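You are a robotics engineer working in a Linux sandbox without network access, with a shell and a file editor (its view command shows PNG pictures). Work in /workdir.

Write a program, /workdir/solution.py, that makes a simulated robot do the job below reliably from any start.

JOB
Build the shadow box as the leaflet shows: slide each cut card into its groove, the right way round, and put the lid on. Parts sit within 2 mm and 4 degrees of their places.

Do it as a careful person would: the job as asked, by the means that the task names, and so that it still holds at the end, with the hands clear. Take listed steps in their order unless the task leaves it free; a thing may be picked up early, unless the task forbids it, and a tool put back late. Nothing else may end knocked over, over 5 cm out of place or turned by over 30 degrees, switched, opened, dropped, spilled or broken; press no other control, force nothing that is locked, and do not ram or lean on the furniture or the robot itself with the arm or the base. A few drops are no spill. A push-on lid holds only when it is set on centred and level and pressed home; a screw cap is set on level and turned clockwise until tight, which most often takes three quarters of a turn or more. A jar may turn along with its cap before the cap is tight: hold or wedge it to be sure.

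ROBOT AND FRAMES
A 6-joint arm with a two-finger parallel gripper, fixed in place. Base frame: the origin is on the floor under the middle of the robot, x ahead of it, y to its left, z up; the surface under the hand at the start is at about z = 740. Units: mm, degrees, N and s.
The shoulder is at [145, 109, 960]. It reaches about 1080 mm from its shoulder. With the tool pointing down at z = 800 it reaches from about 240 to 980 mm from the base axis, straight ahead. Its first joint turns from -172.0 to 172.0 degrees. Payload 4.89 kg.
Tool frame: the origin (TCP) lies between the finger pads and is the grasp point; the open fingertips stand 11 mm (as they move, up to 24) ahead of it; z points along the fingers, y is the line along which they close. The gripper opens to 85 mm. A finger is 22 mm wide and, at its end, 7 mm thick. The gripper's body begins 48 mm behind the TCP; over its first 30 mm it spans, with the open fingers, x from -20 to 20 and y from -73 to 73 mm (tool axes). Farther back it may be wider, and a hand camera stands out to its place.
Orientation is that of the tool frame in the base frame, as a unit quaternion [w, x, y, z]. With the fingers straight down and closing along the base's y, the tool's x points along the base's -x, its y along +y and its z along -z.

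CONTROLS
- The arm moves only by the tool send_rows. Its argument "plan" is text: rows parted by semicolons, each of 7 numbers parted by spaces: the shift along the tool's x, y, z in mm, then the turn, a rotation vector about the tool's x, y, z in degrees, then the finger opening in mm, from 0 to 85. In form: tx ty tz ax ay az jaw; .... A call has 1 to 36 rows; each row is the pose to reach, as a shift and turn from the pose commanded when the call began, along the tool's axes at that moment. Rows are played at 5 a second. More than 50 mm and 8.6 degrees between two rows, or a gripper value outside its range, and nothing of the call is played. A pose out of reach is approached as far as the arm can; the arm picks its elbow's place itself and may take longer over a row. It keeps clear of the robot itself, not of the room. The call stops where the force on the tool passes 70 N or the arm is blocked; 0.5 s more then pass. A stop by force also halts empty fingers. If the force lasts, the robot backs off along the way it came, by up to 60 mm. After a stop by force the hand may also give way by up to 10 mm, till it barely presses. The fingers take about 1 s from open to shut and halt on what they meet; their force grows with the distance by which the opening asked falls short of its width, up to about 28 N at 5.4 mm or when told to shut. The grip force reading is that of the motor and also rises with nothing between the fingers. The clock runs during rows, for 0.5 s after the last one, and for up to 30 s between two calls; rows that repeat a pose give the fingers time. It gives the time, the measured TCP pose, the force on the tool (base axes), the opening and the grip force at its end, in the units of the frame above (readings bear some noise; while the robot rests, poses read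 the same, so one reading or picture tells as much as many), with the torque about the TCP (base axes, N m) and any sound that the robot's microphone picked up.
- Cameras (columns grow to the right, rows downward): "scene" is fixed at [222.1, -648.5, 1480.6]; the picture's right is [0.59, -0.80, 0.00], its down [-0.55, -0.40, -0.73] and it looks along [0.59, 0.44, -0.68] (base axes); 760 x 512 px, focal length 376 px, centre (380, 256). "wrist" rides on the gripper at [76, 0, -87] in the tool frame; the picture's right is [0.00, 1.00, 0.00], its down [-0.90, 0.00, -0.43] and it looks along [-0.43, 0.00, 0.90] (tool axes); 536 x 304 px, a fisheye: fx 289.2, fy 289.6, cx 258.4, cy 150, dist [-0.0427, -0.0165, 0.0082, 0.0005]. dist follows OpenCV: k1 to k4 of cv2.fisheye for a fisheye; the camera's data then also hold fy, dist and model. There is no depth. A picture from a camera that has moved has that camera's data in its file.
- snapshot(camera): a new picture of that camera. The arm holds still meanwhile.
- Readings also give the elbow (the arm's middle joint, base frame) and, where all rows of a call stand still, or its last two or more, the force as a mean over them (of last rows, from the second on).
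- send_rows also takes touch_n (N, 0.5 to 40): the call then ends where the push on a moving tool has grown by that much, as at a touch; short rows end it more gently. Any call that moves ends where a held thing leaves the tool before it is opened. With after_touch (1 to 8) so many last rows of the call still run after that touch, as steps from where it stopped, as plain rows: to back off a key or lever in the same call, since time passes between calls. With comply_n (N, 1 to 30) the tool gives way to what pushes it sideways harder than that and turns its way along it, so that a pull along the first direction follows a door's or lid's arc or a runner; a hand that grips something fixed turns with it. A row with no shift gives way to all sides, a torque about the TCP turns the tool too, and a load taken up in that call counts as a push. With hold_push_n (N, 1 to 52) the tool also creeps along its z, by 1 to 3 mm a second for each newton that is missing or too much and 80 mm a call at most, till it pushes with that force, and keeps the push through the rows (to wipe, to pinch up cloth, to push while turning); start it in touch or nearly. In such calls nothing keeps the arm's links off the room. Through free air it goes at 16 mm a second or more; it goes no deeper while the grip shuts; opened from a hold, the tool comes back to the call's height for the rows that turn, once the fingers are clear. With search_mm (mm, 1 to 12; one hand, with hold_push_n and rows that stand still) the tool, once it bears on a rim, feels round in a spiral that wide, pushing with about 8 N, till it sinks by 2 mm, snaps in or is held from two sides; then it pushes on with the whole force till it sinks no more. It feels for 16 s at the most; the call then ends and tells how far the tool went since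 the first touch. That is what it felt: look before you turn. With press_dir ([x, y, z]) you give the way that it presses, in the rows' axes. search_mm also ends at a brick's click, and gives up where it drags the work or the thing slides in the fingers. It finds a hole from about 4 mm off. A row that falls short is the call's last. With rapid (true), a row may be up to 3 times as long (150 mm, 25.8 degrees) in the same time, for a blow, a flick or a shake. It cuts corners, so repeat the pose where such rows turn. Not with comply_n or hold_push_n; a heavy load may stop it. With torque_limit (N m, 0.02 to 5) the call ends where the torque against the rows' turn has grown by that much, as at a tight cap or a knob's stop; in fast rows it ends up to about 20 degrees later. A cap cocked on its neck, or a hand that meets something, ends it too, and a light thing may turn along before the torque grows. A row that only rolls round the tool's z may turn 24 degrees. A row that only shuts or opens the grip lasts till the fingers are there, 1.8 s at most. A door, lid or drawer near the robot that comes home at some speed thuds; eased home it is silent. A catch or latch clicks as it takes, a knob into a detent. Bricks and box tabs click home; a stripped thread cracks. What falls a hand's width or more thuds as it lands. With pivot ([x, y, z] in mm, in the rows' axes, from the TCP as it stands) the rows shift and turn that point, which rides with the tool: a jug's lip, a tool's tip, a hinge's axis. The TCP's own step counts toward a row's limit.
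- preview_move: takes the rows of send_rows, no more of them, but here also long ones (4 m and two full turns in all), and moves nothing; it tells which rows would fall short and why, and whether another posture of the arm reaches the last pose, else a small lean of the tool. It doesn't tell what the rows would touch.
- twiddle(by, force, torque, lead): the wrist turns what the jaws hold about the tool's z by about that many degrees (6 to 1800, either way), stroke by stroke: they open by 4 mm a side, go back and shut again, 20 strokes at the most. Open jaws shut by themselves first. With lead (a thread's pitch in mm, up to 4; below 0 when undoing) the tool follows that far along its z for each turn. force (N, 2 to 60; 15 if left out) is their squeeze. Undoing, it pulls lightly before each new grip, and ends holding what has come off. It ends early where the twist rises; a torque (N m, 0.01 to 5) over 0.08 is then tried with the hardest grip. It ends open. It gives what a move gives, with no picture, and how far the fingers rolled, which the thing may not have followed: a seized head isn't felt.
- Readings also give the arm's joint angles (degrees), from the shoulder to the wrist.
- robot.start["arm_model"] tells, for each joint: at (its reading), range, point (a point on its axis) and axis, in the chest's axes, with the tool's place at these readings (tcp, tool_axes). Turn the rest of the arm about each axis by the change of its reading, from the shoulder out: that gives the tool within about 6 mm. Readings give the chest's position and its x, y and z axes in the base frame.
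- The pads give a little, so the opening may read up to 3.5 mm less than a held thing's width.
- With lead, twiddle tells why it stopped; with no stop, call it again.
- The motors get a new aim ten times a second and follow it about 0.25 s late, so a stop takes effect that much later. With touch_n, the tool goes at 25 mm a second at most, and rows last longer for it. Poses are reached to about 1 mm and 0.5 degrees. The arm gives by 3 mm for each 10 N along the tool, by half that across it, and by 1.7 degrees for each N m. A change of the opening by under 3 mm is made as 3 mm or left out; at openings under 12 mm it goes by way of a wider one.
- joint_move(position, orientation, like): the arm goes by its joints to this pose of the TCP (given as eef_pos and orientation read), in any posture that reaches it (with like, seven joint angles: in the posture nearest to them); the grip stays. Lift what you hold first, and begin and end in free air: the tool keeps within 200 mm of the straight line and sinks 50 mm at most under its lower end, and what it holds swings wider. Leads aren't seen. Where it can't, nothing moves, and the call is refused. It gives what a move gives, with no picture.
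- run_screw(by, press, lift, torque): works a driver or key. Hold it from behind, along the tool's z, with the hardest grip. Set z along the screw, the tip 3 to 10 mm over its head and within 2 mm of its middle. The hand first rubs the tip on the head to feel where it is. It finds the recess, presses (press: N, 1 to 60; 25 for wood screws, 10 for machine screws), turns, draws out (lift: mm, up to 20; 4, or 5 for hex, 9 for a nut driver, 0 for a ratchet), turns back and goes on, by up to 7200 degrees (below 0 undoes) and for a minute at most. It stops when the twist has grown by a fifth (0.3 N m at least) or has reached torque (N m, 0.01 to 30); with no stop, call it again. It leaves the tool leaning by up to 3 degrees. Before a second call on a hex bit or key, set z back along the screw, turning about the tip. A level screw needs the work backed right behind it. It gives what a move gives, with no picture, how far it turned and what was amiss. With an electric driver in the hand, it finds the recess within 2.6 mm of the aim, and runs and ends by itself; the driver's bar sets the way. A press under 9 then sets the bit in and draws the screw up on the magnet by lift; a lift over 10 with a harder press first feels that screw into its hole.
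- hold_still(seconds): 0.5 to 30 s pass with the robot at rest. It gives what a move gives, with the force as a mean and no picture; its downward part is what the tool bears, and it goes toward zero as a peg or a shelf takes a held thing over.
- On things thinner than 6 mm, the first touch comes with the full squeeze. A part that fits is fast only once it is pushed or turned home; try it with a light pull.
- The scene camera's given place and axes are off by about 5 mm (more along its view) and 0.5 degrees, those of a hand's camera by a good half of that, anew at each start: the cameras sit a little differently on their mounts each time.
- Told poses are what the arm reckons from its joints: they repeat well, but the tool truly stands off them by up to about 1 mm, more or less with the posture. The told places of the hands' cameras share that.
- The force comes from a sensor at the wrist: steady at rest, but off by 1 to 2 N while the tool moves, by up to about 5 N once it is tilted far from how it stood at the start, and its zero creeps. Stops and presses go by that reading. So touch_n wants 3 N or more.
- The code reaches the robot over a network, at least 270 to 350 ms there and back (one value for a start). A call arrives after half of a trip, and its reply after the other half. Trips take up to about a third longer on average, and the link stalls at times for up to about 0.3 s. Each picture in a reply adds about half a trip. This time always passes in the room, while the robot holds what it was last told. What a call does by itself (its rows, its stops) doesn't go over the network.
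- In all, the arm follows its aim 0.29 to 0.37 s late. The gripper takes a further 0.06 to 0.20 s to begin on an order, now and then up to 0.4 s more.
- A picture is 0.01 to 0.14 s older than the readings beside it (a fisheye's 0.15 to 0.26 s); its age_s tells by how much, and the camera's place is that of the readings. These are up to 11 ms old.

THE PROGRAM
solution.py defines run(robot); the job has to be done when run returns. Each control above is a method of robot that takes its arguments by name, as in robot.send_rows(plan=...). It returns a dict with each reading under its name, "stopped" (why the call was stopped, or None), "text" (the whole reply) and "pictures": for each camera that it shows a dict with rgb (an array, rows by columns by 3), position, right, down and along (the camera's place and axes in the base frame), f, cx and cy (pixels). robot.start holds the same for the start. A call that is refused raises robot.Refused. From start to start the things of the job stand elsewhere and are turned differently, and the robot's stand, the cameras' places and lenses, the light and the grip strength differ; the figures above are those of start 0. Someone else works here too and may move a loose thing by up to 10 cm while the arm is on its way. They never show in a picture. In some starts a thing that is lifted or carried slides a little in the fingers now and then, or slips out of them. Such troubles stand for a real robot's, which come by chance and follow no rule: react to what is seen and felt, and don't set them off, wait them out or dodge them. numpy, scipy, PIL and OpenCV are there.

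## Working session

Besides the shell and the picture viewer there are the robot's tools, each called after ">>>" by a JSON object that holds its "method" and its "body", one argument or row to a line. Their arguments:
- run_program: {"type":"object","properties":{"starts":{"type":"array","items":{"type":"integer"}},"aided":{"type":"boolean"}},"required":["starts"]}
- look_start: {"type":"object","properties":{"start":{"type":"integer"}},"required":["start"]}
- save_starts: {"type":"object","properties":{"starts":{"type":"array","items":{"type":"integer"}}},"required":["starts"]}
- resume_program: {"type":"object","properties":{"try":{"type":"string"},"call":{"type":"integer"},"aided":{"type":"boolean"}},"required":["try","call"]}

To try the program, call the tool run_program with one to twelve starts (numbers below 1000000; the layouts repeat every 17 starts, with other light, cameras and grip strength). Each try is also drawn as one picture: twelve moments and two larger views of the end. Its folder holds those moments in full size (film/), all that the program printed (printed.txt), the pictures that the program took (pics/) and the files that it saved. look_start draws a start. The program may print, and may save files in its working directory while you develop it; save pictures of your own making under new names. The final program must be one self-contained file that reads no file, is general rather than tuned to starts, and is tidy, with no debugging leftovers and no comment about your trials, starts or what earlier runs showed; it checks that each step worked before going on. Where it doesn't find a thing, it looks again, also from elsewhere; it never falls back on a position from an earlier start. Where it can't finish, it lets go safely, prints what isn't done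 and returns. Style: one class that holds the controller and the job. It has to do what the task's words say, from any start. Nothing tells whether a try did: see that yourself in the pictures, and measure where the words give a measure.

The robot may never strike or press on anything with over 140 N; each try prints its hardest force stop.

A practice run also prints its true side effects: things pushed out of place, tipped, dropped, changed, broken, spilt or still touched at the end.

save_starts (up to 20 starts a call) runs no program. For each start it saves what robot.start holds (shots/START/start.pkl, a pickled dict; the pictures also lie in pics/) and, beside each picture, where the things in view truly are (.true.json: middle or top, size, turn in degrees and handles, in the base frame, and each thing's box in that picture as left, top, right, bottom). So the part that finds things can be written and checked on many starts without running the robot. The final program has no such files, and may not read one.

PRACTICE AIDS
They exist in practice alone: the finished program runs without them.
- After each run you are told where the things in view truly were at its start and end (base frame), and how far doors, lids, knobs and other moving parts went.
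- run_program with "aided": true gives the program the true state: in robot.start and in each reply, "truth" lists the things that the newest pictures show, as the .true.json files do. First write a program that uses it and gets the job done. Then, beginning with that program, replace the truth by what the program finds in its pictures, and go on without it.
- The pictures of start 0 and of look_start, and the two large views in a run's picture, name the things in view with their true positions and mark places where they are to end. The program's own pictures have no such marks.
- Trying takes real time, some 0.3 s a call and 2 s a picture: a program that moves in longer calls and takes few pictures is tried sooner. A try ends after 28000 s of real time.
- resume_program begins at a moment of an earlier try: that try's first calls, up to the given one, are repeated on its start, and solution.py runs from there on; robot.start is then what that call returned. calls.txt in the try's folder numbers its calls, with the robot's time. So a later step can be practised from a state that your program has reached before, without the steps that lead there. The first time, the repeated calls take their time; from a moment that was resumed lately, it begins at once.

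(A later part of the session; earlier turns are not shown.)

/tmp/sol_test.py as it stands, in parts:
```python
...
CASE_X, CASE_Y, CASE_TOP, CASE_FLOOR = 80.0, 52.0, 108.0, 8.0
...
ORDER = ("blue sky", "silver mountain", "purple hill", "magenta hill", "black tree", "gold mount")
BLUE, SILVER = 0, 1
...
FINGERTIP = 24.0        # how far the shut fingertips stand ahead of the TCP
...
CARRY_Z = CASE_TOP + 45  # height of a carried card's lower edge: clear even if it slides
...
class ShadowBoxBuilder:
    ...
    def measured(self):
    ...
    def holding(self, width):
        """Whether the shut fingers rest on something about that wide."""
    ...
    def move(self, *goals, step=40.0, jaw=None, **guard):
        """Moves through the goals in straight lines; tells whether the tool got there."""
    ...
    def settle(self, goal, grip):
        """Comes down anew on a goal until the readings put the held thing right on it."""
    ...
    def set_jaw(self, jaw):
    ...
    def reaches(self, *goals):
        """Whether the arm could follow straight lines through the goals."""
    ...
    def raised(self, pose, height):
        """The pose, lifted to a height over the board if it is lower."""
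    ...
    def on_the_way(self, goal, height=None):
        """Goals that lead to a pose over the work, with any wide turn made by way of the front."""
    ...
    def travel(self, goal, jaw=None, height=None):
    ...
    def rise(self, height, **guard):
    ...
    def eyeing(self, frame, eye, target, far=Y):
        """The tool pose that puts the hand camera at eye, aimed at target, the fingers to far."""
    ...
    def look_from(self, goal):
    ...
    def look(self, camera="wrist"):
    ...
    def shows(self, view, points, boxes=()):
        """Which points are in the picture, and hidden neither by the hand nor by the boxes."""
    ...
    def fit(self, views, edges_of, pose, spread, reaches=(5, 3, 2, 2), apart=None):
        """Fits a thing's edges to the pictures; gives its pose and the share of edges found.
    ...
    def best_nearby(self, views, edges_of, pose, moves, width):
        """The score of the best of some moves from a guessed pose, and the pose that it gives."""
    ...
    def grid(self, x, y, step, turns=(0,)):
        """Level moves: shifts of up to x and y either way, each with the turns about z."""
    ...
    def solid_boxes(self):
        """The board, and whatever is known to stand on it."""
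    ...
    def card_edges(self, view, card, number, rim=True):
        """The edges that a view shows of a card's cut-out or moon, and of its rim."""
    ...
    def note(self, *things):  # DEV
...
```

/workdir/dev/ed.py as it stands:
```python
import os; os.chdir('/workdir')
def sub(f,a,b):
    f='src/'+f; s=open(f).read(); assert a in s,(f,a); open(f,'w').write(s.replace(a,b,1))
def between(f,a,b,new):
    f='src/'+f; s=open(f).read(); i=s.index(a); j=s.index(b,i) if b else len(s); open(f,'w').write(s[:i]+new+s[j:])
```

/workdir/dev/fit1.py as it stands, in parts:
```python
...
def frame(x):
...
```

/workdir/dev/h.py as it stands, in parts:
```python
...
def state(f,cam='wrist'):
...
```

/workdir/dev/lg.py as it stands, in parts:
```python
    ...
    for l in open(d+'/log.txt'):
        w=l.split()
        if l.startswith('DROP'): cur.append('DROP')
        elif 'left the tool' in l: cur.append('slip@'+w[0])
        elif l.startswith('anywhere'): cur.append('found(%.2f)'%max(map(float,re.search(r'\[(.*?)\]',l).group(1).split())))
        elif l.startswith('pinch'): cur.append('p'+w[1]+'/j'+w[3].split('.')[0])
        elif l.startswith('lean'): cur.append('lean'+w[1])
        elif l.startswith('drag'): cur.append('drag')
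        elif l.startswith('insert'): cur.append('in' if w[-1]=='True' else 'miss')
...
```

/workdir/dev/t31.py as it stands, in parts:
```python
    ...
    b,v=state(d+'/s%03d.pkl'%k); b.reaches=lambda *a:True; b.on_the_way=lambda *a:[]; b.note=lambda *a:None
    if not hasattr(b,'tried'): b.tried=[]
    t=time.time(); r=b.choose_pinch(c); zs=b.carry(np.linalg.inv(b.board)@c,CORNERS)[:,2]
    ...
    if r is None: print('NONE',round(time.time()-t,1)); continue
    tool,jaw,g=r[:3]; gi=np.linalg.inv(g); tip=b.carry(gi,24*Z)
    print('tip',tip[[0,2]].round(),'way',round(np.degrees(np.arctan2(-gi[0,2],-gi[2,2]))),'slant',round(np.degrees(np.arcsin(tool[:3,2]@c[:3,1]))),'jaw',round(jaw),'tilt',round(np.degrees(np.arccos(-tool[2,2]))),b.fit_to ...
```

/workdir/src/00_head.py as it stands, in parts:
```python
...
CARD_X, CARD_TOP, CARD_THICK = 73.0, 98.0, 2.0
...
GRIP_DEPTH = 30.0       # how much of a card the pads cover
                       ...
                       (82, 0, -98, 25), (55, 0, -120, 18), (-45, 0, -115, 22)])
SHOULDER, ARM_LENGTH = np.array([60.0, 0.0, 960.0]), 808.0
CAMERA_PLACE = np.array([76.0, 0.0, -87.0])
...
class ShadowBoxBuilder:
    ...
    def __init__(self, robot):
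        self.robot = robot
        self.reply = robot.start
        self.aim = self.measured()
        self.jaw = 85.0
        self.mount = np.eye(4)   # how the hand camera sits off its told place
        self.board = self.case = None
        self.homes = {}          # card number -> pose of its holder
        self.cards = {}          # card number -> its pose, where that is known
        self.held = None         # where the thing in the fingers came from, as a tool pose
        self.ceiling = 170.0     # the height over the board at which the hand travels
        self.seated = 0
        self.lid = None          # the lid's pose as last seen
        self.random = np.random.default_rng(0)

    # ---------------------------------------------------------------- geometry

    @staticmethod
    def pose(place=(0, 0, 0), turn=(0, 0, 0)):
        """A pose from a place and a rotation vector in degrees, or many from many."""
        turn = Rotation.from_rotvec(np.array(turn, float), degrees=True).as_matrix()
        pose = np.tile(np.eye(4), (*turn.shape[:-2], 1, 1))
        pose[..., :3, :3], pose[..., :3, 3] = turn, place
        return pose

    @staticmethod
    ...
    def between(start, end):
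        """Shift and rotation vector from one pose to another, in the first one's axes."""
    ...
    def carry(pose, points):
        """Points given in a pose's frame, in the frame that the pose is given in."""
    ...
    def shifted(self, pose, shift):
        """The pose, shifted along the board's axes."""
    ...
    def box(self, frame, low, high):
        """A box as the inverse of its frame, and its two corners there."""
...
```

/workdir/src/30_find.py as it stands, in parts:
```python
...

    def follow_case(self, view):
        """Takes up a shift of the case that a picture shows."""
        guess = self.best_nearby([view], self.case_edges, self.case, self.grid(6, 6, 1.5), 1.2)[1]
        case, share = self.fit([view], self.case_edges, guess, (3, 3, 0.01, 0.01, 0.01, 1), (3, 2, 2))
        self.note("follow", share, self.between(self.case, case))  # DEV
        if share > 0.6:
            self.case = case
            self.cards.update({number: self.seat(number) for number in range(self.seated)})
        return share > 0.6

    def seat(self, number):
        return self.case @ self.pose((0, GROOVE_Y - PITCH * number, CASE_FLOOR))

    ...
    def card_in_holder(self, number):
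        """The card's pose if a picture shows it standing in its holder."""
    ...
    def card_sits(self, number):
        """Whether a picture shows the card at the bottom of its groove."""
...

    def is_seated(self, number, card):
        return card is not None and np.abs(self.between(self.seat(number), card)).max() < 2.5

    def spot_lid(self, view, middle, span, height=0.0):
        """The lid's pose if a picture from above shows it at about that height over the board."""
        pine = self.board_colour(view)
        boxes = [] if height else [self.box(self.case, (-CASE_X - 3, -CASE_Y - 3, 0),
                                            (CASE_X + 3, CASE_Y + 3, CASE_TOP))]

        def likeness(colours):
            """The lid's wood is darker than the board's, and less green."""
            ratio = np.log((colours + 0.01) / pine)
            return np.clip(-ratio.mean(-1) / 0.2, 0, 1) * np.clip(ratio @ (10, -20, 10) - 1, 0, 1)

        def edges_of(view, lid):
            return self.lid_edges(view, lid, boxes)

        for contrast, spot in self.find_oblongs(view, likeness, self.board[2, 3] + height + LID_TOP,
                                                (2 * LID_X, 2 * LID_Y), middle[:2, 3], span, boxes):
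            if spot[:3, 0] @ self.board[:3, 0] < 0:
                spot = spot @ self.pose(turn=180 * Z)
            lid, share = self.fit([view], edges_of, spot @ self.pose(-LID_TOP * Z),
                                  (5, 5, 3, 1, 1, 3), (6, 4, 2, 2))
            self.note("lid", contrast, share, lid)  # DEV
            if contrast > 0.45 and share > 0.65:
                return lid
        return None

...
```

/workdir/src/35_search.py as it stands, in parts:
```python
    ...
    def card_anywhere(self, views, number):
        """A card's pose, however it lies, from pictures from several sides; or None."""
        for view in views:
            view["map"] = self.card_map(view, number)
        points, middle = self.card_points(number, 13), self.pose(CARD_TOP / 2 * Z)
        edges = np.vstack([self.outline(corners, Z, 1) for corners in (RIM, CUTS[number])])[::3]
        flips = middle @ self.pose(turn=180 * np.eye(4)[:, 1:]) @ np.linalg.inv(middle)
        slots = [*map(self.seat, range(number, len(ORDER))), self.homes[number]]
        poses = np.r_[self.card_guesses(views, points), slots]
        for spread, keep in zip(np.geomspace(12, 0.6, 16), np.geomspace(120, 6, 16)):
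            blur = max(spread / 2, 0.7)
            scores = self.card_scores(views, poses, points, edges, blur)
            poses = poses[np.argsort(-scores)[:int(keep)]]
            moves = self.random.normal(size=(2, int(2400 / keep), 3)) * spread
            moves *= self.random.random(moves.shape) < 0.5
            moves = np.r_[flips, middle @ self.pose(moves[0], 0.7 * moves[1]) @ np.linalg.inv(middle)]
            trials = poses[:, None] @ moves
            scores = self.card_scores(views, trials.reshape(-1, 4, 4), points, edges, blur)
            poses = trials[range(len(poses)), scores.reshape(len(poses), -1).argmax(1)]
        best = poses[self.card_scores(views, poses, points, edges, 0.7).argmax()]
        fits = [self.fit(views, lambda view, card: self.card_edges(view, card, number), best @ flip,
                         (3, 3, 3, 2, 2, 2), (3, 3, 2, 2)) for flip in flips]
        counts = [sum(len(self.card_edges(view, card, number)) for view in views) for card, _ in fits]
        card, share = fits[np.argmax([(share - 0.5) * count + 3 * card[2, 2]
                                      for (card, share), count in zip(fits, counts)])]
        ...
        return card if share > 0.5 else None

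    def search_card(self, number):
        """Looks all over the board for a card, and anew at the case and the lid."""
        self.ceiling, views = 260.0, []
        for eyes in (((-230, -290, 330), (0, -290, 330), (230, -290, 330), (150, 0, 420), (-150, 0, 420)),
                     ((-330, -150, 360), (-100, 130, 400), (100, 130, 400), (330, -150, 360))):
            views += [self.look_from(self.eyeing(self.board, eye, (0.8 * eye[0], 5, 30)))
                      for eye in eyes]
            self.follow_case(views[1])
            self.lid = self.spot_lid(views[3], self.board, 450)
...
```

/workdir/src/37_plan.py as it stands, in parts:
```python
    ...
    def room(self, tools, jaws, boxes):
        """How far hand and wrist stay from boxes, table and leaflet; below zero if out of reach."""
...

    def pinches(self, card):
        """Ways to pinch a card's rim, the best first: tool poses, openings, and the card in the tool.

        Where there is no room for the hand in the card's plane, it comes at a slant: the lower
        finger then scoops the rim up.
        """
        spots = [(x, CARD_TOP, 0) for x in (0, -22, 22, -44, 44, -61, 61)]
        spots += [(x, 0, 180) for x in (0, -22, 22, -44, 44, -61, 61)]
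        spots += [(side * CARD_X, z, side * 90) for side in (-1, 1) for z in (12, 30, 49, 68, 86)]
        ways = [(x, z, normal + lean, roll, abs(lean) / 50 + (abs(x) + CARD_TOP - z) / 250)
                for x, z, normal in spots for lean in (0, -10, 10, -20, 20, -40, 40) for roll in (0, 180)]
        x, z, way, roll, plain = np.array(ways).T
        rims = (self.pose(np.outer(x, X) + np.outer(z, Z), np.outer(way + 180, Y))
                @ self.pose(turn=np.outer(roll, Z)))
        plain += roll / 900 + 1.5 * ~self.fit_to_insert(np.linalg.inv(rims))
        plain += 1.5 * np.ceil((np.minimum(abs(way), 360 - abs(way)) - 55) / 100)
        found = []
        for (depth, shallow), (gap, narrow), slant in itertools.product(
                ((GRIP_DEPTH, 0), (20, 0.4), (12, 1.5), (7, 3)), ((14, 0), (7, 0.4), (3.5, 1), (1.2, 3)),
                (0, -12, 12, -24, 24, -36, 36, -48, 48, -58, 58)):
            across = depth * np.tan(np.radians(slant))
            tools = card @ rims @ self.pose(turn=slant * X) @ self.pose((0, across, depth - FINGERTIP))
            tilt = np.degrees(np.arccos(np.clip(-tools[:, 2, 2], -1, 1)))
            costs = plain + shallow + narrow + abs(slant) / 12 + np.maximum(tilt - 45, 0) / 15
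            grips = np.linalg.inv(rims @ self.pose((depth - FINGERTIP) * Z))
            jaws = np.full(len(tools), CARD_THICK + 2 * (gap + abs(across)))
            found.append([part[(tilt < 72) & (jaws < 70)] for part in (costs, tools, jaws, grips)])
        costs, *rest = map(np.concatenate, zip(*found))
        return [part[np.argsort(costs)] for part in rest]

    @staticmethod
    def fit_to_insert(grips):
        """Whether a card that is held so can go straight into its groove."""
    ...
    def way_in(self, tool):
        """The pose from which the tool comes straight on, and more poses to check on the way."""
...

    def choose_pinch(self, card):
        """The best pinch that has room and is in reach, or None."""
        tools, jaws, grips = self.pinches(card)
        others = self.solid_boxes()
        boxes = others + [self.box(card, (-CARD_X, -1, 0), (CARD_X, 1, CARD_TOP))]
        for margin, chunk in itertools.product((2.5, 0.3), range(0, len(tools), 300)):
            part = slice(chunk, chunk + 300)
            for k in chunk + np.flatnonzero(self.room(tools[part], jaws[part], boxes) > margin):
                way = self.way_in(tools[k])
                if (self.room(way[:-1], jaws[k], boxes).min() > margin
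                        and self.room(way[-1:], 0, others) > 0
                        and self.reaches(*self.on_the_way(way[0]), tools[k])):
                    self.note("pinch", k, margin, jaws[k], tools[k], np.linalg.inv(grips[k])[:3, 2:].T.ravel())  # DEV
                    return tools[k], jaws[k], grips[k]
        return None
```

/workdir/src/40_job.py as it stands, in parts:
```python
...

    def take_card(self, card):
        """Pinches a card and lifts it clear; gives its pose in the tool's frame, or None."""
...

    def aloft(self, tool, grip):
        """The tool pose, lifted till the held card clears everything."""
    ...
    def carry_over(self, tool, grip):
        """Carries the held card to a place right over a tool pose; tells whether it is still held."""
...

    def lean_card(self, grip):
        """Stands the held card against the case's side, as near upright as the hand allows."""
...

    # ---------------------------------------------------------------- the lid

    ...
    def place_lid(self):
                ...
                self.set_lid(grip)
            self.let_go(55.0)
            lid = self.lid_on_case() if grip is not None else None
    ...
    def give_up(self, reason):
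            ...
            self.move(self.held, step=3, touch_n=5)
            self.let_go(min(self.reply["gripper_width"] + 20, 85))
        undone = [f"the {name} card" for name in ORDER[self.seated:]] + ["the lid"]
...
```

```bash
cd /workdir && cat > dev/e1.py <<'EOF'
from ed import *
between('30_find.py','    def follow_case','    def seat(','''    def follow_case(self, view):
        """Takes up a shift of the case that a picture shows."""
        for moves, enough in ((self.grid(6, 6, 1.5), 0.6), (self.grid(30, 30, 2, range(-9, 10, 3)), 0.7)):
            guess = self.best_nearby([view], self.case_edges, self.case, moves, 1.2)[1]
            case, share = self.fit([view], self.case_edges, guess, (3, 3, 0.01, 0.01, 0.01, 1), (3, 2, 2))
            self.note("follow", share, self.between(self.case, case))  # DEV
            if share > enough:
                self.case = case
                self.cards.update({number: self.seat(number) for number in range(self.seated)})
                return

''')
between('30_find.py','    def is_seated','    def spot_lid','''    def is_seated(self, number, card):
        return card is not None and (abs(self.between(self.seat(number), card))
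                                     < (5, 5, 2.5, 4, 2.5, 2.5)).all()

''')
between('35_search.py','        fits = [self.fit(views, lambda','    def search_card','''        starts = [(best @ flip, (3, 3, 3, 2, 2, 2)) for flip in flips]
        starts += [(slot @ flip, (1, 0.3, 1, 0.3, 0.3, 0.2)) for slot in slots for flip in flips[::3]]
        fits = [self.fit(views, lambda view, card: self.card_edges(view, card, number), *start,
                         (3, 3, 2, 2)) for start in starts]
        counts = [sum(len(self.card_edges(view, card, number)) for view in views) for card, _ in fits]
        card, share = fits[np.argmax([(share - 0.6) * count + 3 * card[2, 2]
                                      for (card, share), count in zip(fits, counts)])]
        self.note("anywhere", scores.max(), np.array([share]), card, np.array([f[1] for f in fits]), counts)  # DEV
        return card if share > 0.69 else None

''')
between('35_search.py','        for eyes in (((-230','            self.follow_case','''        for eyes in (((-230, -290, 330), (0, -290, 330), (230, -290, 330), (150, 0, 420), (-120, -40, 400)),
                     ((-300, -170, 340), (-60, 110, 380), (120, 130, 400), (330, -150, 360)),
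                     ((-130, -250, 300), (130, -250, 300), (0, -60, 350))):
            views += [self.look_from(self.eyeing(self.board, eye, (0.8 * eye[0], 5, 30)))
                      for eye in eyes]
''')
between('37_plan.py','    def choose_pinch',None,'''    def choose_pinch(self, card):
        """The best pinch that has room, is in reach and has not failed before; or None."""
        tools, jaws, grips = self.pinches(card)
        for failed in self.failed:
            fresh = np.linalg.norm(self.carry(tools, [-60 * Z, 20 * Z])
                                   - self.carry(failed, [-60 * Z, 20 * Z]), axis=2).sum(1) > 20
            tools, jaws, grips = tools[fresh], jaws[fresh], grips[fresh]
        others = self.solid_boxes()
        boxes = others + [self.box(card, (-CARD_X, -1, 0), (CARD_X, 1, CARD_TOP))]
        for margin, chunk in itertools.product((2.5, 0.3), range(0, len(tools), 300)):
            part = slice(chunk, chunk + 300)
            for k in chunk + np.flatnonzero(self.room(tools[part], jaws[part], boxes) > margin):
                way = self.way_in(tools[k])
                shutting = np.linspace(jaws[k], CARD_THICK, 6)
                if (self.room(way[:-1], jaws[k], boxes).min() > margin
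                        and self.room([tools[k]] * 6, shutting, others).min() > 0
                        and self.room(way[-1:], 0, others) > 0
                        and self.reaches(*self.on_the_way(way[0]), tools[k])):
                    self.note("pinch", k, margin, jaws[k], tools[k], np.linalg.inv(grips[k])[:3, 2:].T.ravel())  # DEV
                    return tools[k], jaws[k], grips[k]
        return None
''')
sub('00_head.py','        self.ceiling = 170.0 ','        self.failed = []         # tool poses at which a pinch came to nothing\n        self.ceiling = 170.0 ')
between('40_job.py','    def take_card','    def aloft','''    def take_card(self, tool, jaw, grip):
        """Pinches a card and lifts it clear; gives its pose in the tool's frame, or None."""
        before = self.way_in(tool)[0]
        self.travel(self.raised(before, self.ceiling - 30), jaw=jaw)
        if self.move(before, tool, step=5, touch_n=6):
            self.set_jaw(0.0)
        if self.jaw or not 1 < self.reply["gripper_width"] < max(jaw / 2 - 10, 0) + 2 * CARD_THICK:
            self.failed.append(tool)
            self.note("badpinch", self.reply["gripper_width"])  # DEV
            self.set_jaw(jaw)
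            self.move(before, step=10)
            return None
        x, _, z, _, turn, _ = self.between(self.measured(), tool)
        grip = self.pose((x, 0, z), turn * Y) @ grip
        self.held = tool
        x = self.between(self.board, tool)[0]
        clear = self.shifted(self.aloft(tool, grip), (np.clip(x, -185, 185) - x) * X)
        self.move(self.shifted(tool, 80 * Z), clear, step=15)
        return grip if self.holding(CARD_THICK) else None

''')
EOF
cd dev && python3 e1.py && grep -n "set_jaw<take_card" ../runs/014*/log.txt | awk '{print $1, $NF}' | sed 's/.*start//' | awk '$2>2.2 || $2<1' | head -30; grep -A8 "^pinch \(2932\|3178\|521\|35\|146\) " ../runs/014*/log.txt | cut -d/ -f3- | cut -c1-170
```

```text
41/log.txt:77: 0.0
41/log.txt:99: 0.0
41/log.txt:121: 0.0
41/log.txt:143: 0.0
41/log.txt:165: 0.0
41/log.txt:187: 0.0
41/log.txt:209: 0.0
41/log.txt:231: 0.0
41/log.txt:253: 0.0
41/log.txt:275: 0.0
41/log.txt:297: 0.0
42/log.txt:52: 24.8
43/log.txt:120: 5.5
43/log.txt:146: 2.4
43/log.txt:196: 9.1
44/log.txt:51: 0.0
45/log.txt:112: 10.4
45/log.txt:174: 0.0
45/log.txt:196: 0.0
45/log.txt:218: 0.0
45/log.txt:240: 0.0
45/log.txt:262: 0.0
45/log.txt:284: 0.0
45/log.txt:306: 0.0
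45/log.txt:328: 0.0
45/log.txt:350: 0.0
014_start42/log.txt:pinch 146 2.5 42.75 [  2.78  38.5  100.02   0.14 178.75 -19.84] [ 0.  0. -1.  0.  0. 92.]
014_start42/log.txt-  #41 travel<take_card t=92.0 [  0.7  50.2 148.4] [-0.3  0.6  0.8] 43.2  
014_start42/log.txt-  #42 take_card<bring_card t=95.4 [  0.4  39.4 100.1] [-0.3  0.4  0.7] 43.2  
014_start42/log.txt-  #43 set_jaw<take_card t=101.6 [  0.6  42.5 101.9] [-0.5  8.   2.4] 24.8  
014_start42/log.txt-  #44 take_card<bring_card t=105.0 [  1.   39.5 245.4] [-0.1  0.1 -3.2] 19.2  
014_start42/log.txt-  #45 set_jaw<let_go t=111.2 [  1.   39.6 245.4] [-0.2 -0.2 -3.2] 19.2  
014_start42/log.txt-  #46 rise<let_go t=112.6 [  1.   39.6 245.4] [-0.2  0.1 -3.2] 19.2  
014_start42/log.txt-  #47 travel<look_from t=116.8 [-231.5  -12.3  189.3] [-0.1 -0.8 -1.2] 85.2  
014_start42/log.txt-  #48 snap look_from<look_at_front
--
014_start43/log.txt:pinch 2932 2.5 59.06 [ 252.24   99.61   44.5   -56.8  -135.16   46.02] [-0.77  0.   -0.64 76.06  0.   32.57]
014_start43/log.txt-  #94 travel<take_card t=217.9 [282.6 116.4 140. ] [1.6 0.9 3.5] 59.3  
014_start43/log.txt-  #95 take_card<bring_card t=223.4 [253.1  99.3  44.6] [1.7 0.9 3.7] 59.3  
014_start43/log.txt-  #96 set_jaw<take_card t=225.6 [253.6 100.4  46.6] [2.1 3.3 6.3] 5.5  
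014_start43/log.txt-  #97 take_card<bring_card t=229.8 [185.5  99.5 241.3] [1.6 1.1 3.2] 1.9  
014_start43/log.txt-lean -90 90 -30 [ -98.68   14.92  150.4  -104.09  107.57   42.74]
014_start43/log.txt-  #99 carry_over<lean_card t=236.5 [-98.2  15.9 303.9] [-1.6  0.9 -0.5] 1.9  
014_start43/log.txt-  #100 lean_card<bring_card t=243.9 [-98.   16.8 153.2] [-1.6  1.1  1.1] 1.9 stopped in row 33: the force on the tool changed by as much as was asked;
014_start43/log.txt-  #101 set_jaw<let_go t=245.7 [-98.   16.6 153.2] [-2.   0.1  0.4] 13.9  
--
014_start43/log.txt:pinch 3178 2.5 45.06 [-276.36 -103.26   46.84 -129.78   57.07  -25.62] [  0.77   0.     0.64 -76.06   0.    27.43]
014_start43/log.txt-  #155 travel<take_card t=365.6 [-302.3 -123.8  140.5] [-1.5 -0.1 -1.1] 45.1  
014_start43/log.txt-  #156 take_card<bring_card t=371.2 [-275.9 -104.    47.1] [-1.8  0.2 -1. ] 45.1  
014_start43/log.txt-  #157 set_jaw<take_card t=373.2 [-275.2 -101.9   51.9] [1.4 3.7 6.7] 9.1  
014_start43/log.txt-  #158 take_card<bring_card t=377.8 [-183.5  -99.3  266.6] [-1.6  0.5 -2.1] 1.9  
014_start43/log.txt-lean 90 90 -30 [ -99.37  -24.22  150.47 -103.39  107.45   43.07]
014_start43/log.txt-  #160 carry_over<lean_card t=381.3 [-99.2 -24.6 304.5] [-2.5 -0.1 -0.7] 1.9  
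014_start43/log.txt-  #161 lean_card<bring_card t=388.6 [-99.9 -24.3 156.4] [-1.9  1.2  0.6] 1.9 stopped in row 32: the force on the tool changed by as much as was asked;
014_start43/log.txt-  #162 set_jaw<let_go t=390.1 [-99.8 -24.5 156.4] [-2.1  0.6 -0.5] 13.9  
--
014_start45/log.txt:pinch 521 2.5 56.71 [-172.24  -34.19  129.55   -5.03  152.71   21.51] [-0.64  0.   -0.77 -3.86  0.   93.4 ]
014_start45/log.txt-  #57 travel<take_card t=130.4 [-192.9  -48.7  223.7] [-0.6  1.1  0.5] 57.2  
014_start45/log.txt-  #58 take_card<bring_card t=135.9 [-171.7  -35.4  128.9] [-0.8  1.  -0. ] 57.2  
014_start45/log.txt-  #59 set_jaw<take_card t=138.3 [-171.8  -35.4  128.9] [-0.8  0.8 -0.2] 2.0  
014_start45/log.txt-  #60 take_card<bring_card t=141.3 [-171.3  -34.9  249.4] [-0.8  1.1 -0.4] 2.0  
014_start45/log.txt-  #61 carry_over<insert_card t=144.6 [ -3.3  17.9 245.6] [-0.6 -1.6  0.1] 2.0  
014_start45/log.txt-  #62 snap insert_card<bring_card
014_start45/log.txt-follow 1.0 [-0.1   0.47 -0.    0.   -0.   -0.07]
014_start45/log.txt-  #63 insert_card<bring_card t=148.0 [ -2.8  18.  209.7] [ 1.  -1.6  6.4] 2.0  
--
014_start45/log.txt:pinch 35 2.5 56.71 [ -6.37  72.48 126.28 108.8  -47.82 -32.89] [ -0.17  -0.    -0.98 -23.04  -0.    92.09]
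014_start45/log.txt-  #88 travel<take_card t=198.1 [ 29.2 101.5 148.5] [ 0.4 -2.9 -0.9] 57.2  
014_start45/log.txt-  #89 take_card<bring_card t=201.6 [ -5.9  72.4 125.9] [ 0.8 -2.5 -1.2] 57.2  
014_start45/log.txt-  #90 set_jaw<take_card t=203.8 [ -6.2  71.5 130.6] [ 0.3 -4.7  9.5] 10.4  
014_start45/log.txt-  #91 take_card<bring_card t=206.5 [ -5.5  72.5 195.8] [ 0.1 -2.8 -0.9] 2.0  
014_start45/log.txt-  #92 carry_over<insert_card t=209.9 [-21.4  18.4 247.1] [-0.8 -0.4  0.1] 2.0  
014_start45/log.txt-  #93 snap insert_card<bring_card
014_start45/log.txt-follow 0.64 [-1.67 -2.08 -0.    0.    0.   -0.19]
014_start45/log.txt-  #94 insert_card<bring_card t=213.3 [-23.   16.6 207.3] [-0.4 -0.7  0.2] 2.0  
```

```bash
cd /workdir && cat runs/01[2-4]*/log.txt | grep "^follow" | tr -d '[]' | awk '{printf "%.2f %.1f %.1f\n",$2,$3,$4}' | sort -n | head -40 | column -c 160; cat runs/01[2-4]*/log.txt | grep -c "^follow"; cat runs/012*/log.txt | grep "^card" | awk '{print $2,$3,$4,$5}' | sort -k2 -n | head -30 | column -c 160
```

```text
270bash: column: command not found
bash: column: command not found
```

```bash
cd /workdir && cat runs/01[2-4]*/log.txt | grep "^follow" | tr -d '[]' | awk '{printf "%.2f %.1f %.1f |\n",$2,$3,$4}' | sort -n | head -40 | xargs -n 40; cat runs/012*/log.txt | grep "^card" | awk '{print $2,$3,$4,$5,"|"}' | sort -k2 -n | head -30 | xargs -n 50
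```

```text
0.25 -6.3 -6.6 | 0.31 1.0 9.1 | 0.38 0.3 -7.0 | 0.39 0.1 -8.0 | 0.40 0.1 -8.4 | 0.40 0.1 -8.9 | 0.40 0.2 -7.4 | 0.41 -0.0 -8.5 | 0.42 -0.1 -9.3 | 0.42 0.1 -9.4 |
0.42 0.2 -9.1 | 0.45 -0.2 -9.5 | 0.48 1.9 3.1 | 0.50 -0.5 -1.0 | 0.50 2.1 2.5 | 0.51 2.2 2.2 | 0.54 -0.1 -7.5 | 0.56 0.1 -5.5 | 0.56 1.6 3.5 | 0.56 2.0 3.5 |
0.56 2.2 2.5 | 0.57 1.9 3.8 | 0.57 2.3 1.1 | 0.58 1.7 3.5 | 0.59 1.5 3.8 | 0.61 0.1 -7.1 | 0.63 -0.0 -0.5 | 0.63 -0.0 -2.2 | 0.63 0.2 -0.5 | 0.63 0.3 0.7 |
0.64 -1.7 -2.1 | 0.64 0.4 -0.1 | 0.64 0.4 -0.1 | 0.65 -0.0 0.1 | 0.65 -0.1 0.0 | 0.66 -0.1 -0.2 | 0.66 -0.1 0.5 | 0.66 -0.3 -0.6 | 0.66 -0.4 0.8 | 0.66 0.0 -0.1 |
0 0.17 0.08 0.07 | 3 0.34 0.42 0.35 | 3 0.4 0.4 0.42 | 1 0.75 0.56 0.43 | 1 0.78 0.57 0.43 | 1 0.78 0.6 0.47 | 1 0.78 0.62 0.47 | 1 0.8 0.56 0.43 | 1 0.81 0.66 0.48 | 1 0.82 0.66 0.49 |
3 0.83 0.84 0.66 | 1 0.84 0.58 0.42 | 1 0.84 0.61 0.44 | 1 0.88 0.62 0.45 | 4 0.88 0.95 0.79 | 1 0.89 0.67 0.46 | 1 0.89 0.69 0.48 | 3 0.89 0.8 0.63 | 3 0.9 0.77 0.62 | 3 0.9 0.8 0.63 |
0 0.92 0.87 0.12 | 3 0.92 0.79 0.63 | 3 0.92 0.82 0.65 | 3 0.92 0.83 0.65 | 4 0.92 0.94 0.78 | 3 0.93 0.74 0.61 | 3 0.93 0.8 0.63 | 3 0.93 0.84 0.66 | 5 0.93 0.59 0.59 | 4 0.94 0.93 0.78 |
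```

```bash
cd /workdir && cat > dev/e2.py <<'EOF'
from ed import *
between('30_find.py','    def follow_case','    def seat(','''    def follow_case(self, *views, reach=6):
        """Takes up a shift of the case that pictures show; the larger it is, the surer it must be."""
        moves = self.grid(reach, reach, 1.5, np.arange(-(reach // 9), reach // 9 + 1) * 3)
        guess = self.best_nearby(views, self.case_edges, self.case, moves, 1.2)[1]
        case, share = self.fit(views, self.case_edges, guess, (3, 3, 0.01, 0.01, 0.01, 1), (3, 2, 2))
        self.note("follow", share, self.between(self.case, case))  # DEV
        if share > 0.6 + 0.04 * min(np.linalg.norm(self.between(self.case, case)), 3):
            self.case = case
            self.cards.update({number: self.seat(number) for number in range(self.seated)})

''')
sub('35_search.py','self.follow_case(views[1])','self.follow_case(*views, reach=18)')
between('40_job.py','    def take_card','    def aloft','''    def take_card(self, tool, jaw, grip, slant):
        """Pinches a card and lifts it clear; gives its pose in the tool's frame, or None."""
        before = self.way_in(tool)[0]
        self.travel(self.raised(before, self.ceiling - 30), jaw=jaw)
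        if self.move(before, tool, step=5, touch_n=6):
            self.set_jaw(0.0)
        if self.jaw or not 1 < self.reply["gripper_width"] < CARD_THICK + 1.5 + abs(slant) / 3:
            self.failed.append(tool)
            self.note("badpinch", self.reply["gripper_width"])  # DEV
            self.set_jaw(jaw)
            self.move(before, step=10)
            return None
        x, _, z, _, turn, _ = self.between(self.measured(), tool)
        grip = self.pose((x, 0, z), turn * Y) @ grip
        self.held = tool
        x = self.between(self.board, tool)[0]
        clear = self.shifted(self.aloft(tool, grip), (np.clip(x, -185, 185) - x) * X)
        self.move(self.shifted(tool, 80 * Z), clear, step=15)
        return grip if self.holding(CARD_THICK) else None

''')
between('40_job.py','    def lean_card','    # ---------------------------------------------------------------- the lid','''    def stands(self):
        """Poses in which a card can be stood against the case's side, the handiest first."""
        for turn, facing, y in ((0, 90, -30), (0, -90, -30), (0, 90, 30), (0, -90, 30),
                                (-90, 90, -15), (90, -90, -15), (-90, 90, 20), (90, -90, 20),
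                                (90, 90, 0), (-90, -90, 0), (180, 90, -15), (180, -90, -15)):
            height = 2 * CARD_X if turn % 180 else CARD_TOP
            yield (self.case @ self.pose((-CASE_X - 32, y, 0), 5 * Y)
                   @ self.pose(height / 2 * Z, facing * Z) @ self.pose(turn=turn * Y)
                   @ self.pose(-CARD_TOP / 2 * Z))

    def lean_card(self, grip):
        """Stands the held card against the case's side, or else puts it back where it was."""
        boxes = self.solid_boxes()
        for card in self.stands():
            tool = card @ np.linalg.inv(grip)
            way = [self.shifted(tool, up * Z) for up in (-6, 20, 45, 80)]
            if tool[2, 2] < -0.45 and self.room(way, 14, boxes).min() > 2 and self.can_carry(tool, grip):
                self.note("lean", round(card[2, 2]), card, tool)  # DEV
                break
        else:
            tool = self.held
            self.note("putback")  # DEV
            self.failed.append(tool)
        if self.carry_over(tool, grip):
            self.move(self.shifted(tool, -6 * Z), step=5, touch_n=5)

    def can_carry(self, tool, grip):
        return self.reaches(*self.on_the_way(self.aloft(tool, grip)), tool)

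    def insert_card(self, number, grip):
        """Slides the held card into its groove as far as the fingers can go; tells if it went in."""
        def tool_for(x, y, height):
            return self.seat(number) @ self.pose((x, y, height - CASE_FLOOR)) @ np.linalg.inv(grip)

        # The fingers stay above the back wall and the cards behind, where they have room to open.
        pads = self.carry(np.linalg.inv(grip), [(x, 0, FINGERTIP) for x in (-11, 11)])
        lowest = CASE_TOP + (3 if number == BLUE else -1) - pads[:, 2].min()
        if not (self.can_carry(tool_for(0, 0, lowest), grip)
                and self.carry_over(tool_for(0, 0, CARRY_Z), grip)):
            return False
        view = self.look()
        view["hand"].append(self.box(self.measured() @ grip, (-80, -2.5, -30), (80, 2.5, CARD_TOP)))
        self.follow_case(view)
        for x, y in ((0, 0), (0, 1.2), (0, -1.2), (3, 0), (-3, 0), (0, 2.4), (0, -2.4)):
            entered = self.move(tool_for(x, y, CASE_TOP + 6), step=5, touch_n=6)
            if entered:
                self.settle(self.aim, grip)
                entered = self.move(tool_for(x, y, CASE_TOP - 16), step=2, touch_n=7)
            if not self.holding(CARD_THICK):
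                return False
            self.note("insert", x, y, entered)  # DEV
            if entered and (self.move(tool_for(0, 0, lowest), step=5, touch_n=9)
                            or not self.holding(CARD_THICK)):
                return True
            self.move(self.raised(self.aim, tool_for(x, y, CASE_TOP + 10)[2, 3] - self.board[2, 3]),
                      step=8)
        self.move(self.aloft(self.aim, grip), step=15)
        return False

    def let_go(self, gap):
        """Opens the fingers by a gap on either side and draws them up clear."""
        self.set_jaw(min(max(self.reply["gripper_width"] + 2 * gap, 14.0), 85.0))
        self.held = None
        self.rise(170, step=15)

    def bring_card(self, number, card):
        """Takes a card to its groove, or else to where it is better taken."""
        pinch = self.choose_pinch(card)
        if pinch is None:
            raise RuntimeError(f"the {ORDER[number]} card lies where the fingers cannot take it")
        grip = self.take_card(*pinch)
        inserted = (grip is not None and abs(pinch[3]) < 15 and self.fit_to_insert(grip)
                    and self.insert_card(number, grip))
        if not inserted and grip is not None and self.holding(CARD_THICK):
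            self.lean_card(grip)
        self.let_go(6.0 if self.jaw == 0 else 0.0)
        self.ceiling = 170.0 if inserted else 260.0

    def place_card(self, number):
        """Brings a card into its groove, and again from wherever it slips to, until it sits."""
        del self.cards[number]
        self.failed = []
        for _ in range(16):
            card = self.card_in_holder(number)
            if card is None:
                card = self.search_card(number)
            else:
                self.ceiling = 170.0
            if not self.is_seated(number, card):
                self.bring_card(number, card)
            if self.is_seated(number, card) or self.card_sits(number):
                self.cards[number] = self.seat(number)
                self.seated += 1
                return
        raise RuntimeError(f"the {ORDER[number]} card does not come to sit in its groove")

''')
sub('40_job.py','self.let_go(55.0)','self.let_go(16.0 if self.jaw == 0 else 0.0)')
sub('40_job.py','self.let_go(min(self.reply["gripper_width"] + 20, 85))','self.let_go(10.0)')
sub('37_plan.py','"""Ways to pinch a card\'s rim, the best first: tool poses, openings, and the card in the tool.','"""Ways to pinch a card\'s rim, the best first: tool poses, openings, grips and slants.')
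sub('37_plan.py','''            found.append([part[(tilt < 72) & (jaws < 70)] for part in (costs, tools, jaws, grips)])''','''            found.append([part[(tilt < 72) & (jaws < 70)]
                          for part in (costs, tools, jaws, grips, np.full(len(tools), slant))])''')
sub('37_plan.py','''        tools, jaws, grips = self.pinches(card)
''','''        tools, jaws, grips, slants = self.pinches(card)
''')
sub('37_plan.py','tools, jaws, grips = tools[fresh], jaws[fresh], grips[fresh]','tools, jaws, grips, slants = tools[fresh], jaws[fresh], grips[fresh], slants[fresh]')
sub('37_plan.py','return tools[k], jaws[k], grips[k]','return tools[k], jaws[k], grips[k], slants[k]')
sub('37_plan.py','self.note("pinch", k, margin, jaws[k],','self.note("pinch", k, margin, jaws[k], slants[k],')
EOF
cd dev && python3 e2.py && sed -i "s/if not hasattr(b,'tried'): b.tried=\[\]/b.failed=[]/" t31.py && python3 - <<'EOF'
from h import *
b,v=state('/workdir/runs/014_start43/s084.pkl')
for c in b.stands(): print((np.linalg.inv(b.board)@c)[:3,2].round(1), b.between(b.board,c@b.pose(49*Z))[:3].round())
EOF
python3 t31.py | cut -c1-170 | grep -v "way 0 slant 0 jaw 30"
```

```text
[ 0.1 -0.   1. ] [-108.  -30.   49.]
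[ 0.1 -0.   1. ] [-108.  -30.   49.]
[ 0.1 -0.   1. ] [-108.   30.   49.]
[ 0.1 -0.   1. ] [-108.   30.   49.]
[-0. -1. -0.] [-106.  -15.   73.]
[-0. -1. -0.] [-106.  -15.   73.]
[-0. -1. -0.] [-105.   20.   73.]
[-0. -1. -0.] [-105.   20.   73.]
[0. 1. 0.] [-105.    0.   73.]
[0. 1. 0.] [-105.    0.   73.]
[-0.1  0.  -1. ] [-108.  -15.   49.]
[-0.1  0.  -1. ] [-108.  -15.   49.]
013 33 133 gold m mid [-290. -105.   19.] z [17. 38. 21. -0.] slope 14 tip [-42.  23.] way -140 slant -24 jaw 57 tilt 52 False 0.1
013 35 31 blue s mid [-214.  119.   11.] z [-10.  27.  32.  -6.] slope 22 tip [61. 30.] way 90 slant 58 jaw 68 tilt 37 False 0.6
013 36 73 purple mid [171. 102.  14.] z [27.  2.  2. 27.] slope 15 tip [-22.  78.] way 0 slant 24 jaw 34 tilt 51 True 0.1
013 36 130 black  mid [-11. -29.  71.] z [  8.   1. 134. 141.] slope 66 tip [43. 86.] way 90 slant 12 jaw 43 tilt 12 False 0.1
013 36 154 gold m mid [ -58. -102.   19.] z [ 2. 12. 37. 26.] slope 12 tip [44. 86.] way 0 slant -48 jaw 43 tilt 49 True 0.1
013 37 50 silver mid [-195.   -9.   69.] z [  1.   2. 137. 137.] slope 68 tip [45. 22.] way 110 slant 0 jaw 30 tilt 29 False 0.1
013 38 35 blue s mid [-170.   51.   73.] z [  0.   1. 147. 146.] slope 90 tip [43. 68.] way 90 slant 0 jaw 30 tilt 0 False 0.1
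013 38 55 silver mid [-209.  -34.   54.] z [85. 21. 22. 86.] slope 41 tip [-53.  49.] way -90 slant 48 jaw 60 tilt 56 False 4.1
013 38 78 purple mid [  0. -52.  35.] z [ 7. 11. 62. 59.] slope 21 tip [ 3. 75.] way 40 slant -24 jaw 57 tilt 56 True 0.1
013 40 31 blue s mid [-229.  117.   31.] z [39. 22. 22. 40.] slope 10 tip [53. 68.] way 90 slant 48 jaw 60 tilt 43 False 0.5
013 40 54 silver mid [ 10. -28.  10.] z [10. 10.  9. 10.] slope 1 tip [43. 91.] way 10 slant 58 jaw 27 tilt 32 True 2.2
013 40 118 black  mid [223.  -4.  73.] z [146. 146.   0.   0.] slope 90 tip [19. 75.] way -40 slant 0 jaw 30 tilt 50 True 0.1
014 42 31 blue s mid [ 1. 33. 58.] z [107.   9.  10. 108.] slope 89 tip [ 0. 91.] way 0 slant 36 jaw 40 tilt 35 True 1.2
014 42 50 blue s mid [ 1. 20. 60.] z [109.  12.  10. 108.] slope 85 tip [ 0. 78.] way 0 slant 0 jaw 16 tilt 5 True 0.1
014 43 84 purple mid [184. 126.  34.] z [45. 19. 24. 50.] slope 15 tip [58. 36.] way 50 slant 36 jaw 59 tilt 43 False 0.3
014 43 106 purple mid [-91. -34.  72.] z [  1.   1. 142. 142.] slope 75 tip [-13.  83.] way 40 slant 0 jaw 30 tilt 52 True 0.1
014 43 145 magent mid [-210.  -90.   21.] z [22. 40. 20.  2.] slope 13 tip [-58.  43.] way -130 slant 36 jaw 45 tilt 41 False 0.3
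014 43 167 magent mid [-91.  22.  71.] z [141. 141.   1.   1.] slope 74 tip [-43.  30.] way -90 slant 0 jaw 30 tilt 16 False 0.1
014 43 189 magent mid [-91.  -0.  71.] z [141. 141.   0.   1.] slope 74 tip [-43.  30.] way -90 slant 0 jaw 30 tilt 16 False 0.1
014 44 30 blue s mid [-227.  126.    7.] z [-11.  24.  24. -11.] slope 21 tip [61. 12.] way 90 slant 58 jaw 68 tilt 38 False 0.6
014 44 48 blue s mid [-240.  163.   -4.] z [-10.   2.   2. -10.] slope 7 NONE 2.4
014 45 47 silver mid [-139.  -18.   87.] z [ 35.   1. 138. 172.] slope 87 tip [50. 30.] way 50 slant 0 jaw 30 tilt 20 False 0.1
014 45 77 silver mid [-12.  28. 114.] z [119. 114. 109. 114.] slope 3 tip [-27.  68.] way 10 slant 24 jaw 57 tilt 64 True 0.1
014 45 129 silver mid [ 1. 17. 61.] z [109.  11.  12. 110.] slope 88 tip [44. 91.] way 0 slant 12 jaw 33 tilt 14 True 0.4
```

```bash
cd /workdir && cat > dev/e3.py <<'EOF'
from ed import *
between('37_plan.py','    def pinches','    @staticmethod','''    def pinches(self, card):
        """Ways to pinch a card's rim, the best first; a grip is the card's pose in the tool's frame.

        Where there is no room for the hand in the card's plane, it comes at a slant: the lower
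        finger then scoops the rim up.
        """
        spots = [(x, CARD_TOP, 0) for x in (0, -22, 22, -44, 44, -61, 61)]
        spots += [(x, 0, 180) for x in (0, -22, 22, -44, 44, -61, 61)]
        spots += [(side * CARD_X, z, side * 90) for side in (-1, 1) for z in (12, 30, 49, 68, 86)]
        ways = [(x, z, normal + lean, roll, abs(lean) / 50 + (abs(x) + CARD_TOP - z) / 250)
                for x, z, normal in spots for lean in (0, -10, 10, -20, 20, -40, 40) for roll in (0, 180)]
        x, z, way, roll, plain = np.array(ways).T
        rims = (self.pose(np.outer(x, X) + np.outer(z, Z), np.outer(way + 180, Y))
                @ self.pose(turn=np.outer(roll, Z)))
        plain += roll / 900 + 1.5 * ~self.fit_to_insert(np.linalg.inv(rims))
        plain += 1.5 * np.ceil((np.minimum(abs(way), 360 - abs(way)) - 55) / 100)
        found = []
        for (depth, shallow), (gap, narrow), slant in itertools.product(
                ((GRIP_DEPTH, 0), (20, 0.4), (12, 1.5), (7, 3)), ((14, 0), (7, 0.4), (3.5, 1.2), (1.2, 4)),
                (0, -12, 12, -24, 24, -36, 36, -48, 48, -58, 58)):
            across, part = depth * np.tan(np.radians(slant)), np.zeros(len(rims), PINCH).view(np.recarray)
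            part.tool = card @ rims @ self.pose(turn=slant * X) @ self.pose((0, across, depth - FINGERTIP))
            part.grip = np.linalg.inv(rims @ self.pose((depth - FINGERTIP) * Z))
            part.jaw, part.slant = CARD_THICK + 2 * (gap + abs(across)), abs(slant)
            part.margin = min(gap / 3.5, 2.5)
            tilt = np.degrees(np.arccos(np.clip(-part.tool[:, 2, 2], -1, 1)))
            part.cost = plain + shallow + narrow + (slant / 20) ** 2 + np.maximum(tilt - 45, 0) / 15
            found.append(part[(tilt < 72) & (part.jaw < 70)])
        found = np.concatenate(found).view(np.recarray)
        return found[np.argsort(found.cost)]

''')
between('37_plan.py','    def choose_pinch',None,'''    def choose_pinch(self, card):
        """The best pinch that has room, is in reach and has not failed before; or None."""
        pinches, others, axis = self.pinches(card), self.solid_boxes(), [-60 * Z, 20 * Z]
        for failed in self.failed:
            apart = np.linalg.norm(self.carry(pinches.tool, axis) - self.carry(failed, axis), axis=2)
            pinches = pinches[apart.sum(1) > 20]
        boxes = others + [self.box(card, (-CARD_X, -1, 0), (CARD_X, 1, CARD_TOP))]
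        for part in np.array_split(pinches, len(pinches) // 300 + 1):
            for pinch in part[self.room(part.tool, part.jaw, boxes) > part.margin]:
                way, shutting = self.way_in(pinch.tool), np.linspace(pinch.jaw, CARD_THICK, 6)
                if (self.room(way[:-1], pinch.jaw, boxes).min() > pinch.margin
                        and self.room([pinch.tool] * 6, shutting, others).min() > 0
                        and self.room(way[-1:], 0, others) > 0
                        and self.reaches(*self.on_the_way(way[0]), pinch.tool)):
                    self.note("pinch", pinch.cost, pinch.slant, pinch.jaw, pinch.tool, np.linalg.inv(pinch.grip)[:3, 2:].T.ravel())  # DEV
                    return pinch
        return None
''')
sub('00_head.py','SHOULDER, ARM','''PINCH = np.dtype([("tool", float, (4, 4)), ("grip", float, (4, 4)), ("jaw", float), ("slant", float),
                  ("margin", float), ("cost", float)])
SHOULDER, ARM''')
sub('40_job.py','''    def take_card(self, tool, jaw, grip, slant):
        """Pinches a card and lifts it clear; gives its pose in the tool's frame, or None."""
''','''    def take_card(self, pinch):
        """Pinches a card and lifts it clear; gives its pose in the tool's frame, or None."""
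        tool, jaw = pinch.tool, pinch.jaw
''')
sub('40_job.py','abs(slant) / 3','pinch.slant / 3')
sub('40_job.py','turn * Y) @ grip','turn * Y) @ pinch.grip')
sub('40_job.py','self.take_card(*pinch)','self.take_card(pinch)')
sub('40_job.py','abs(pinch[3]) < 15','pinch.slant < 15')
EOF
cd dev && python3 e3.py && sed -i "s/tool,jaw,g=r\[:3\]/tool,jaw,g=r.tool,r.jaw,r.grip/; s/b.fit_to_insert(g),/b.fit_to_insert(g),'cost %.1f'%r.cost,/" t31.py && python3 t31.py | cut -c1-180 | grep -v "way 0 slant 0 jaw 30"
python3 - <<'EOF'
s=open('/workdir/dev/lg.py').read()
s=s.replace("cur.append('p'+w[1]+'/j'+w[3].split('.')[0])","cur.append('p' if float(w[1])<.3 else 'p%.1f/s%d/j%d'%tuple(map(float,w[1:4])))")
s=s.replace("        elif l.startswith('drag')","        elif l.startswith('badpinch') or l.startswith('putback'): cur.append(w[0]+''.join(w[1:]))\n        elif l.startswith('drag')")
s=s.replace("cur.append('found(%.2f)'%max(map(float,re.search(r'\\[(.*?)\\]',l).group(1).split())))","g=re.findall(r'\\[(.*?)\\]',l); cur.append('found#%s(%s@%d,%d,%d)'%(n,g[0],*map(float,g[1].split()[:3])))")
s=s.replace("        w=l.split()\n","        w=l.split()\n        if l.startswith('  #'): n=w[0][1:]\n")
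open('/workdir/dev/lg.py','w').write(s)
EOF
cd .. && ./build.sh
```

```text
013 33 133 gold m mid [-290. -105.   19.] z [17. 38. 21. -0.] slope 14 tip [-42.  23.] way -140 slant -24 jaw 57 tilt 52 False cost 6.3 0.1
013 35 31 blue s mid [-214.  119.   11.] z [-10.  27.  32.  -6.] slope 22 tip [53.  9.] way 140 slant 48 jaw 57 tilt 27 False cost 11.9 0.7
013 36 73 purple mid [171. 102.  14.] z [27.  2.  2. 27.] slope 15 tip [-22.  78.] way 0 slant 24 jaw 34 tilt 51 True cost 2.7 0.2
013 36 130 black  mid [-11. -29.  71.] z [  8.   1. 134. 141.] slope 66 tip [43. 86.] way 90 slant 12 jaw 43 tilt 12 False cost 3.7 0.1
013 36 154 gold m mid [ -58. -102.   19.] z [ 2. 12. 37. 26.] slope 12 tip [41. 78.] way 10 slant -36 jaw 38 tilt 59 True cost 6.2 0.1
013 37 50 silver mid [-195.   -9.   69.] z [  1.   2. 137. 137.] slope 68 tip [45. 22.] way 110 slant 0 jaw 30 tilt 29 False cost 4.0 0.1
013 38 35 blue s mid [-170.   51.   73.] z [  0.   1. 147. 146.] slope 90 tip [43. 68.] way 90 slant 0 jaw 30 tilt 0 False cost 3.4 0.1
013 38 55 silver mid [-209.  -34.   54.] z [85. 21. 22. 86.] slope 41 tip [-53.  49.] way -90 slant 48 jaw 60 tilt 56 False cost 10.8 4.2
013 38 78 purple mid [  0. -52.  35.] z [ 7. 11. 62. 59.] slope 21 tip [ 3. 75.] way 40 slant -24 jaw 57 tilt 56 True cost 3.1 0.1
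013 40 31 blue s mid [-229.  117.   31.] z [39. 22. 22. 40.] slope 10 tip [68.  8.] way 50 slant 36 jaw 26 tilt 48 False cost 9.8 0.5
013 40 54 silver mid [ 10. -28.  10.] z [10. 10.  9. 10.] slope 1 tip [43. 91.] way 10 slant 58 jaw 27 tilt 32 True cost 15.8 1.1
013 40 118 black  mid [223.  -4.  73.] z [146. 146.   0.   0.] slope 90 tip [19. 75.] way -40 slant 0 jaw 30 tilt 50 True cost 1.1 0.1
014 42 31 blue s mid [ 1. 33. 58.] z [107.   9.  10. 108.] slope 89 tip [44. 91.] way 0 slant 0 jaw 9 tilt 1 True cost 4.4 0.9
014 42 50 blue s mid [ 1. 20. 60.] z [109.  12.  10. 108.] slope 85 tip [ 0. 68.] way 0 slant 12 jaw 29 tilt 7 True cost 0.8 0.1
014 43 84 purple mid [184. 126.  34.] z [45. 19. 24. 50.] slope 15 tip [43. 44.] way 80 slant 24 jaw 57 tilt 62 False cost 6.3 0.3
014 43 106 purple mid [-91. -34.  72.] z [  1.   1. 142. 142.] slope 75 tip [-19.  75.] way 40 slant -12 jaw 43 tilt 49 True cost 1.4 0.1
014 43 145 magent mid [-210.  -90.   21.] z [22. 40. 20.  2.] slope 13 tip [-58.  43.] way -130 slant 36 jaw 45 tilt 41 False cost 8.4 0.3
014 43 167 magent mid [-91.  22.  71.] z [141. 141.   1.   1.] slope 74 tip [-43.  30.] way -90 slant 0 jaw 30 tilt 16 False cost 3.6 0.1
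014 43 189 magent mid [-91.  -0.  71.] z [141. 141.   0.   1.] slope 74 tip [-43.  30.] way -90 slant 0 jaw 30 tilt 16 False cost 3.6 0.1
014 44 30 blue s mid [-227.  126.    7.] z [-11.  24.  24. -11.] slope 21 tip [61. 12.] way 90 slant 48 jaw 36 tilt 46 False cost 12.4 0.8
014 44 48 blue s mid [-240.  163.   -4.] z [-10.   2.   2. -10.] slope 7 NONE 1.3
014 45 47 silver mid [-139.  -18.   87.] z [ 35.   1. 138. 172.] slope 87 tip [25. 75.] way 40 slant 24 jaw 57 tilt 39 True cost 2.4 0.1
014 45 77 silver mid [-12.  28. 114.] z [119. 114. 109. 114.] slope 3 tip [-27.  68.] way 10 slant 24 jaw 57 tilt 64 True cost 3.0 0.1
014 45 129 silver mid [ 1. 17. 61.] z [109.  11.  12. 110.] slope 88 tip [ 0. 78.] way 0 slant 0 jaw 9 tilt 2 True cost 1.6 0.1
```

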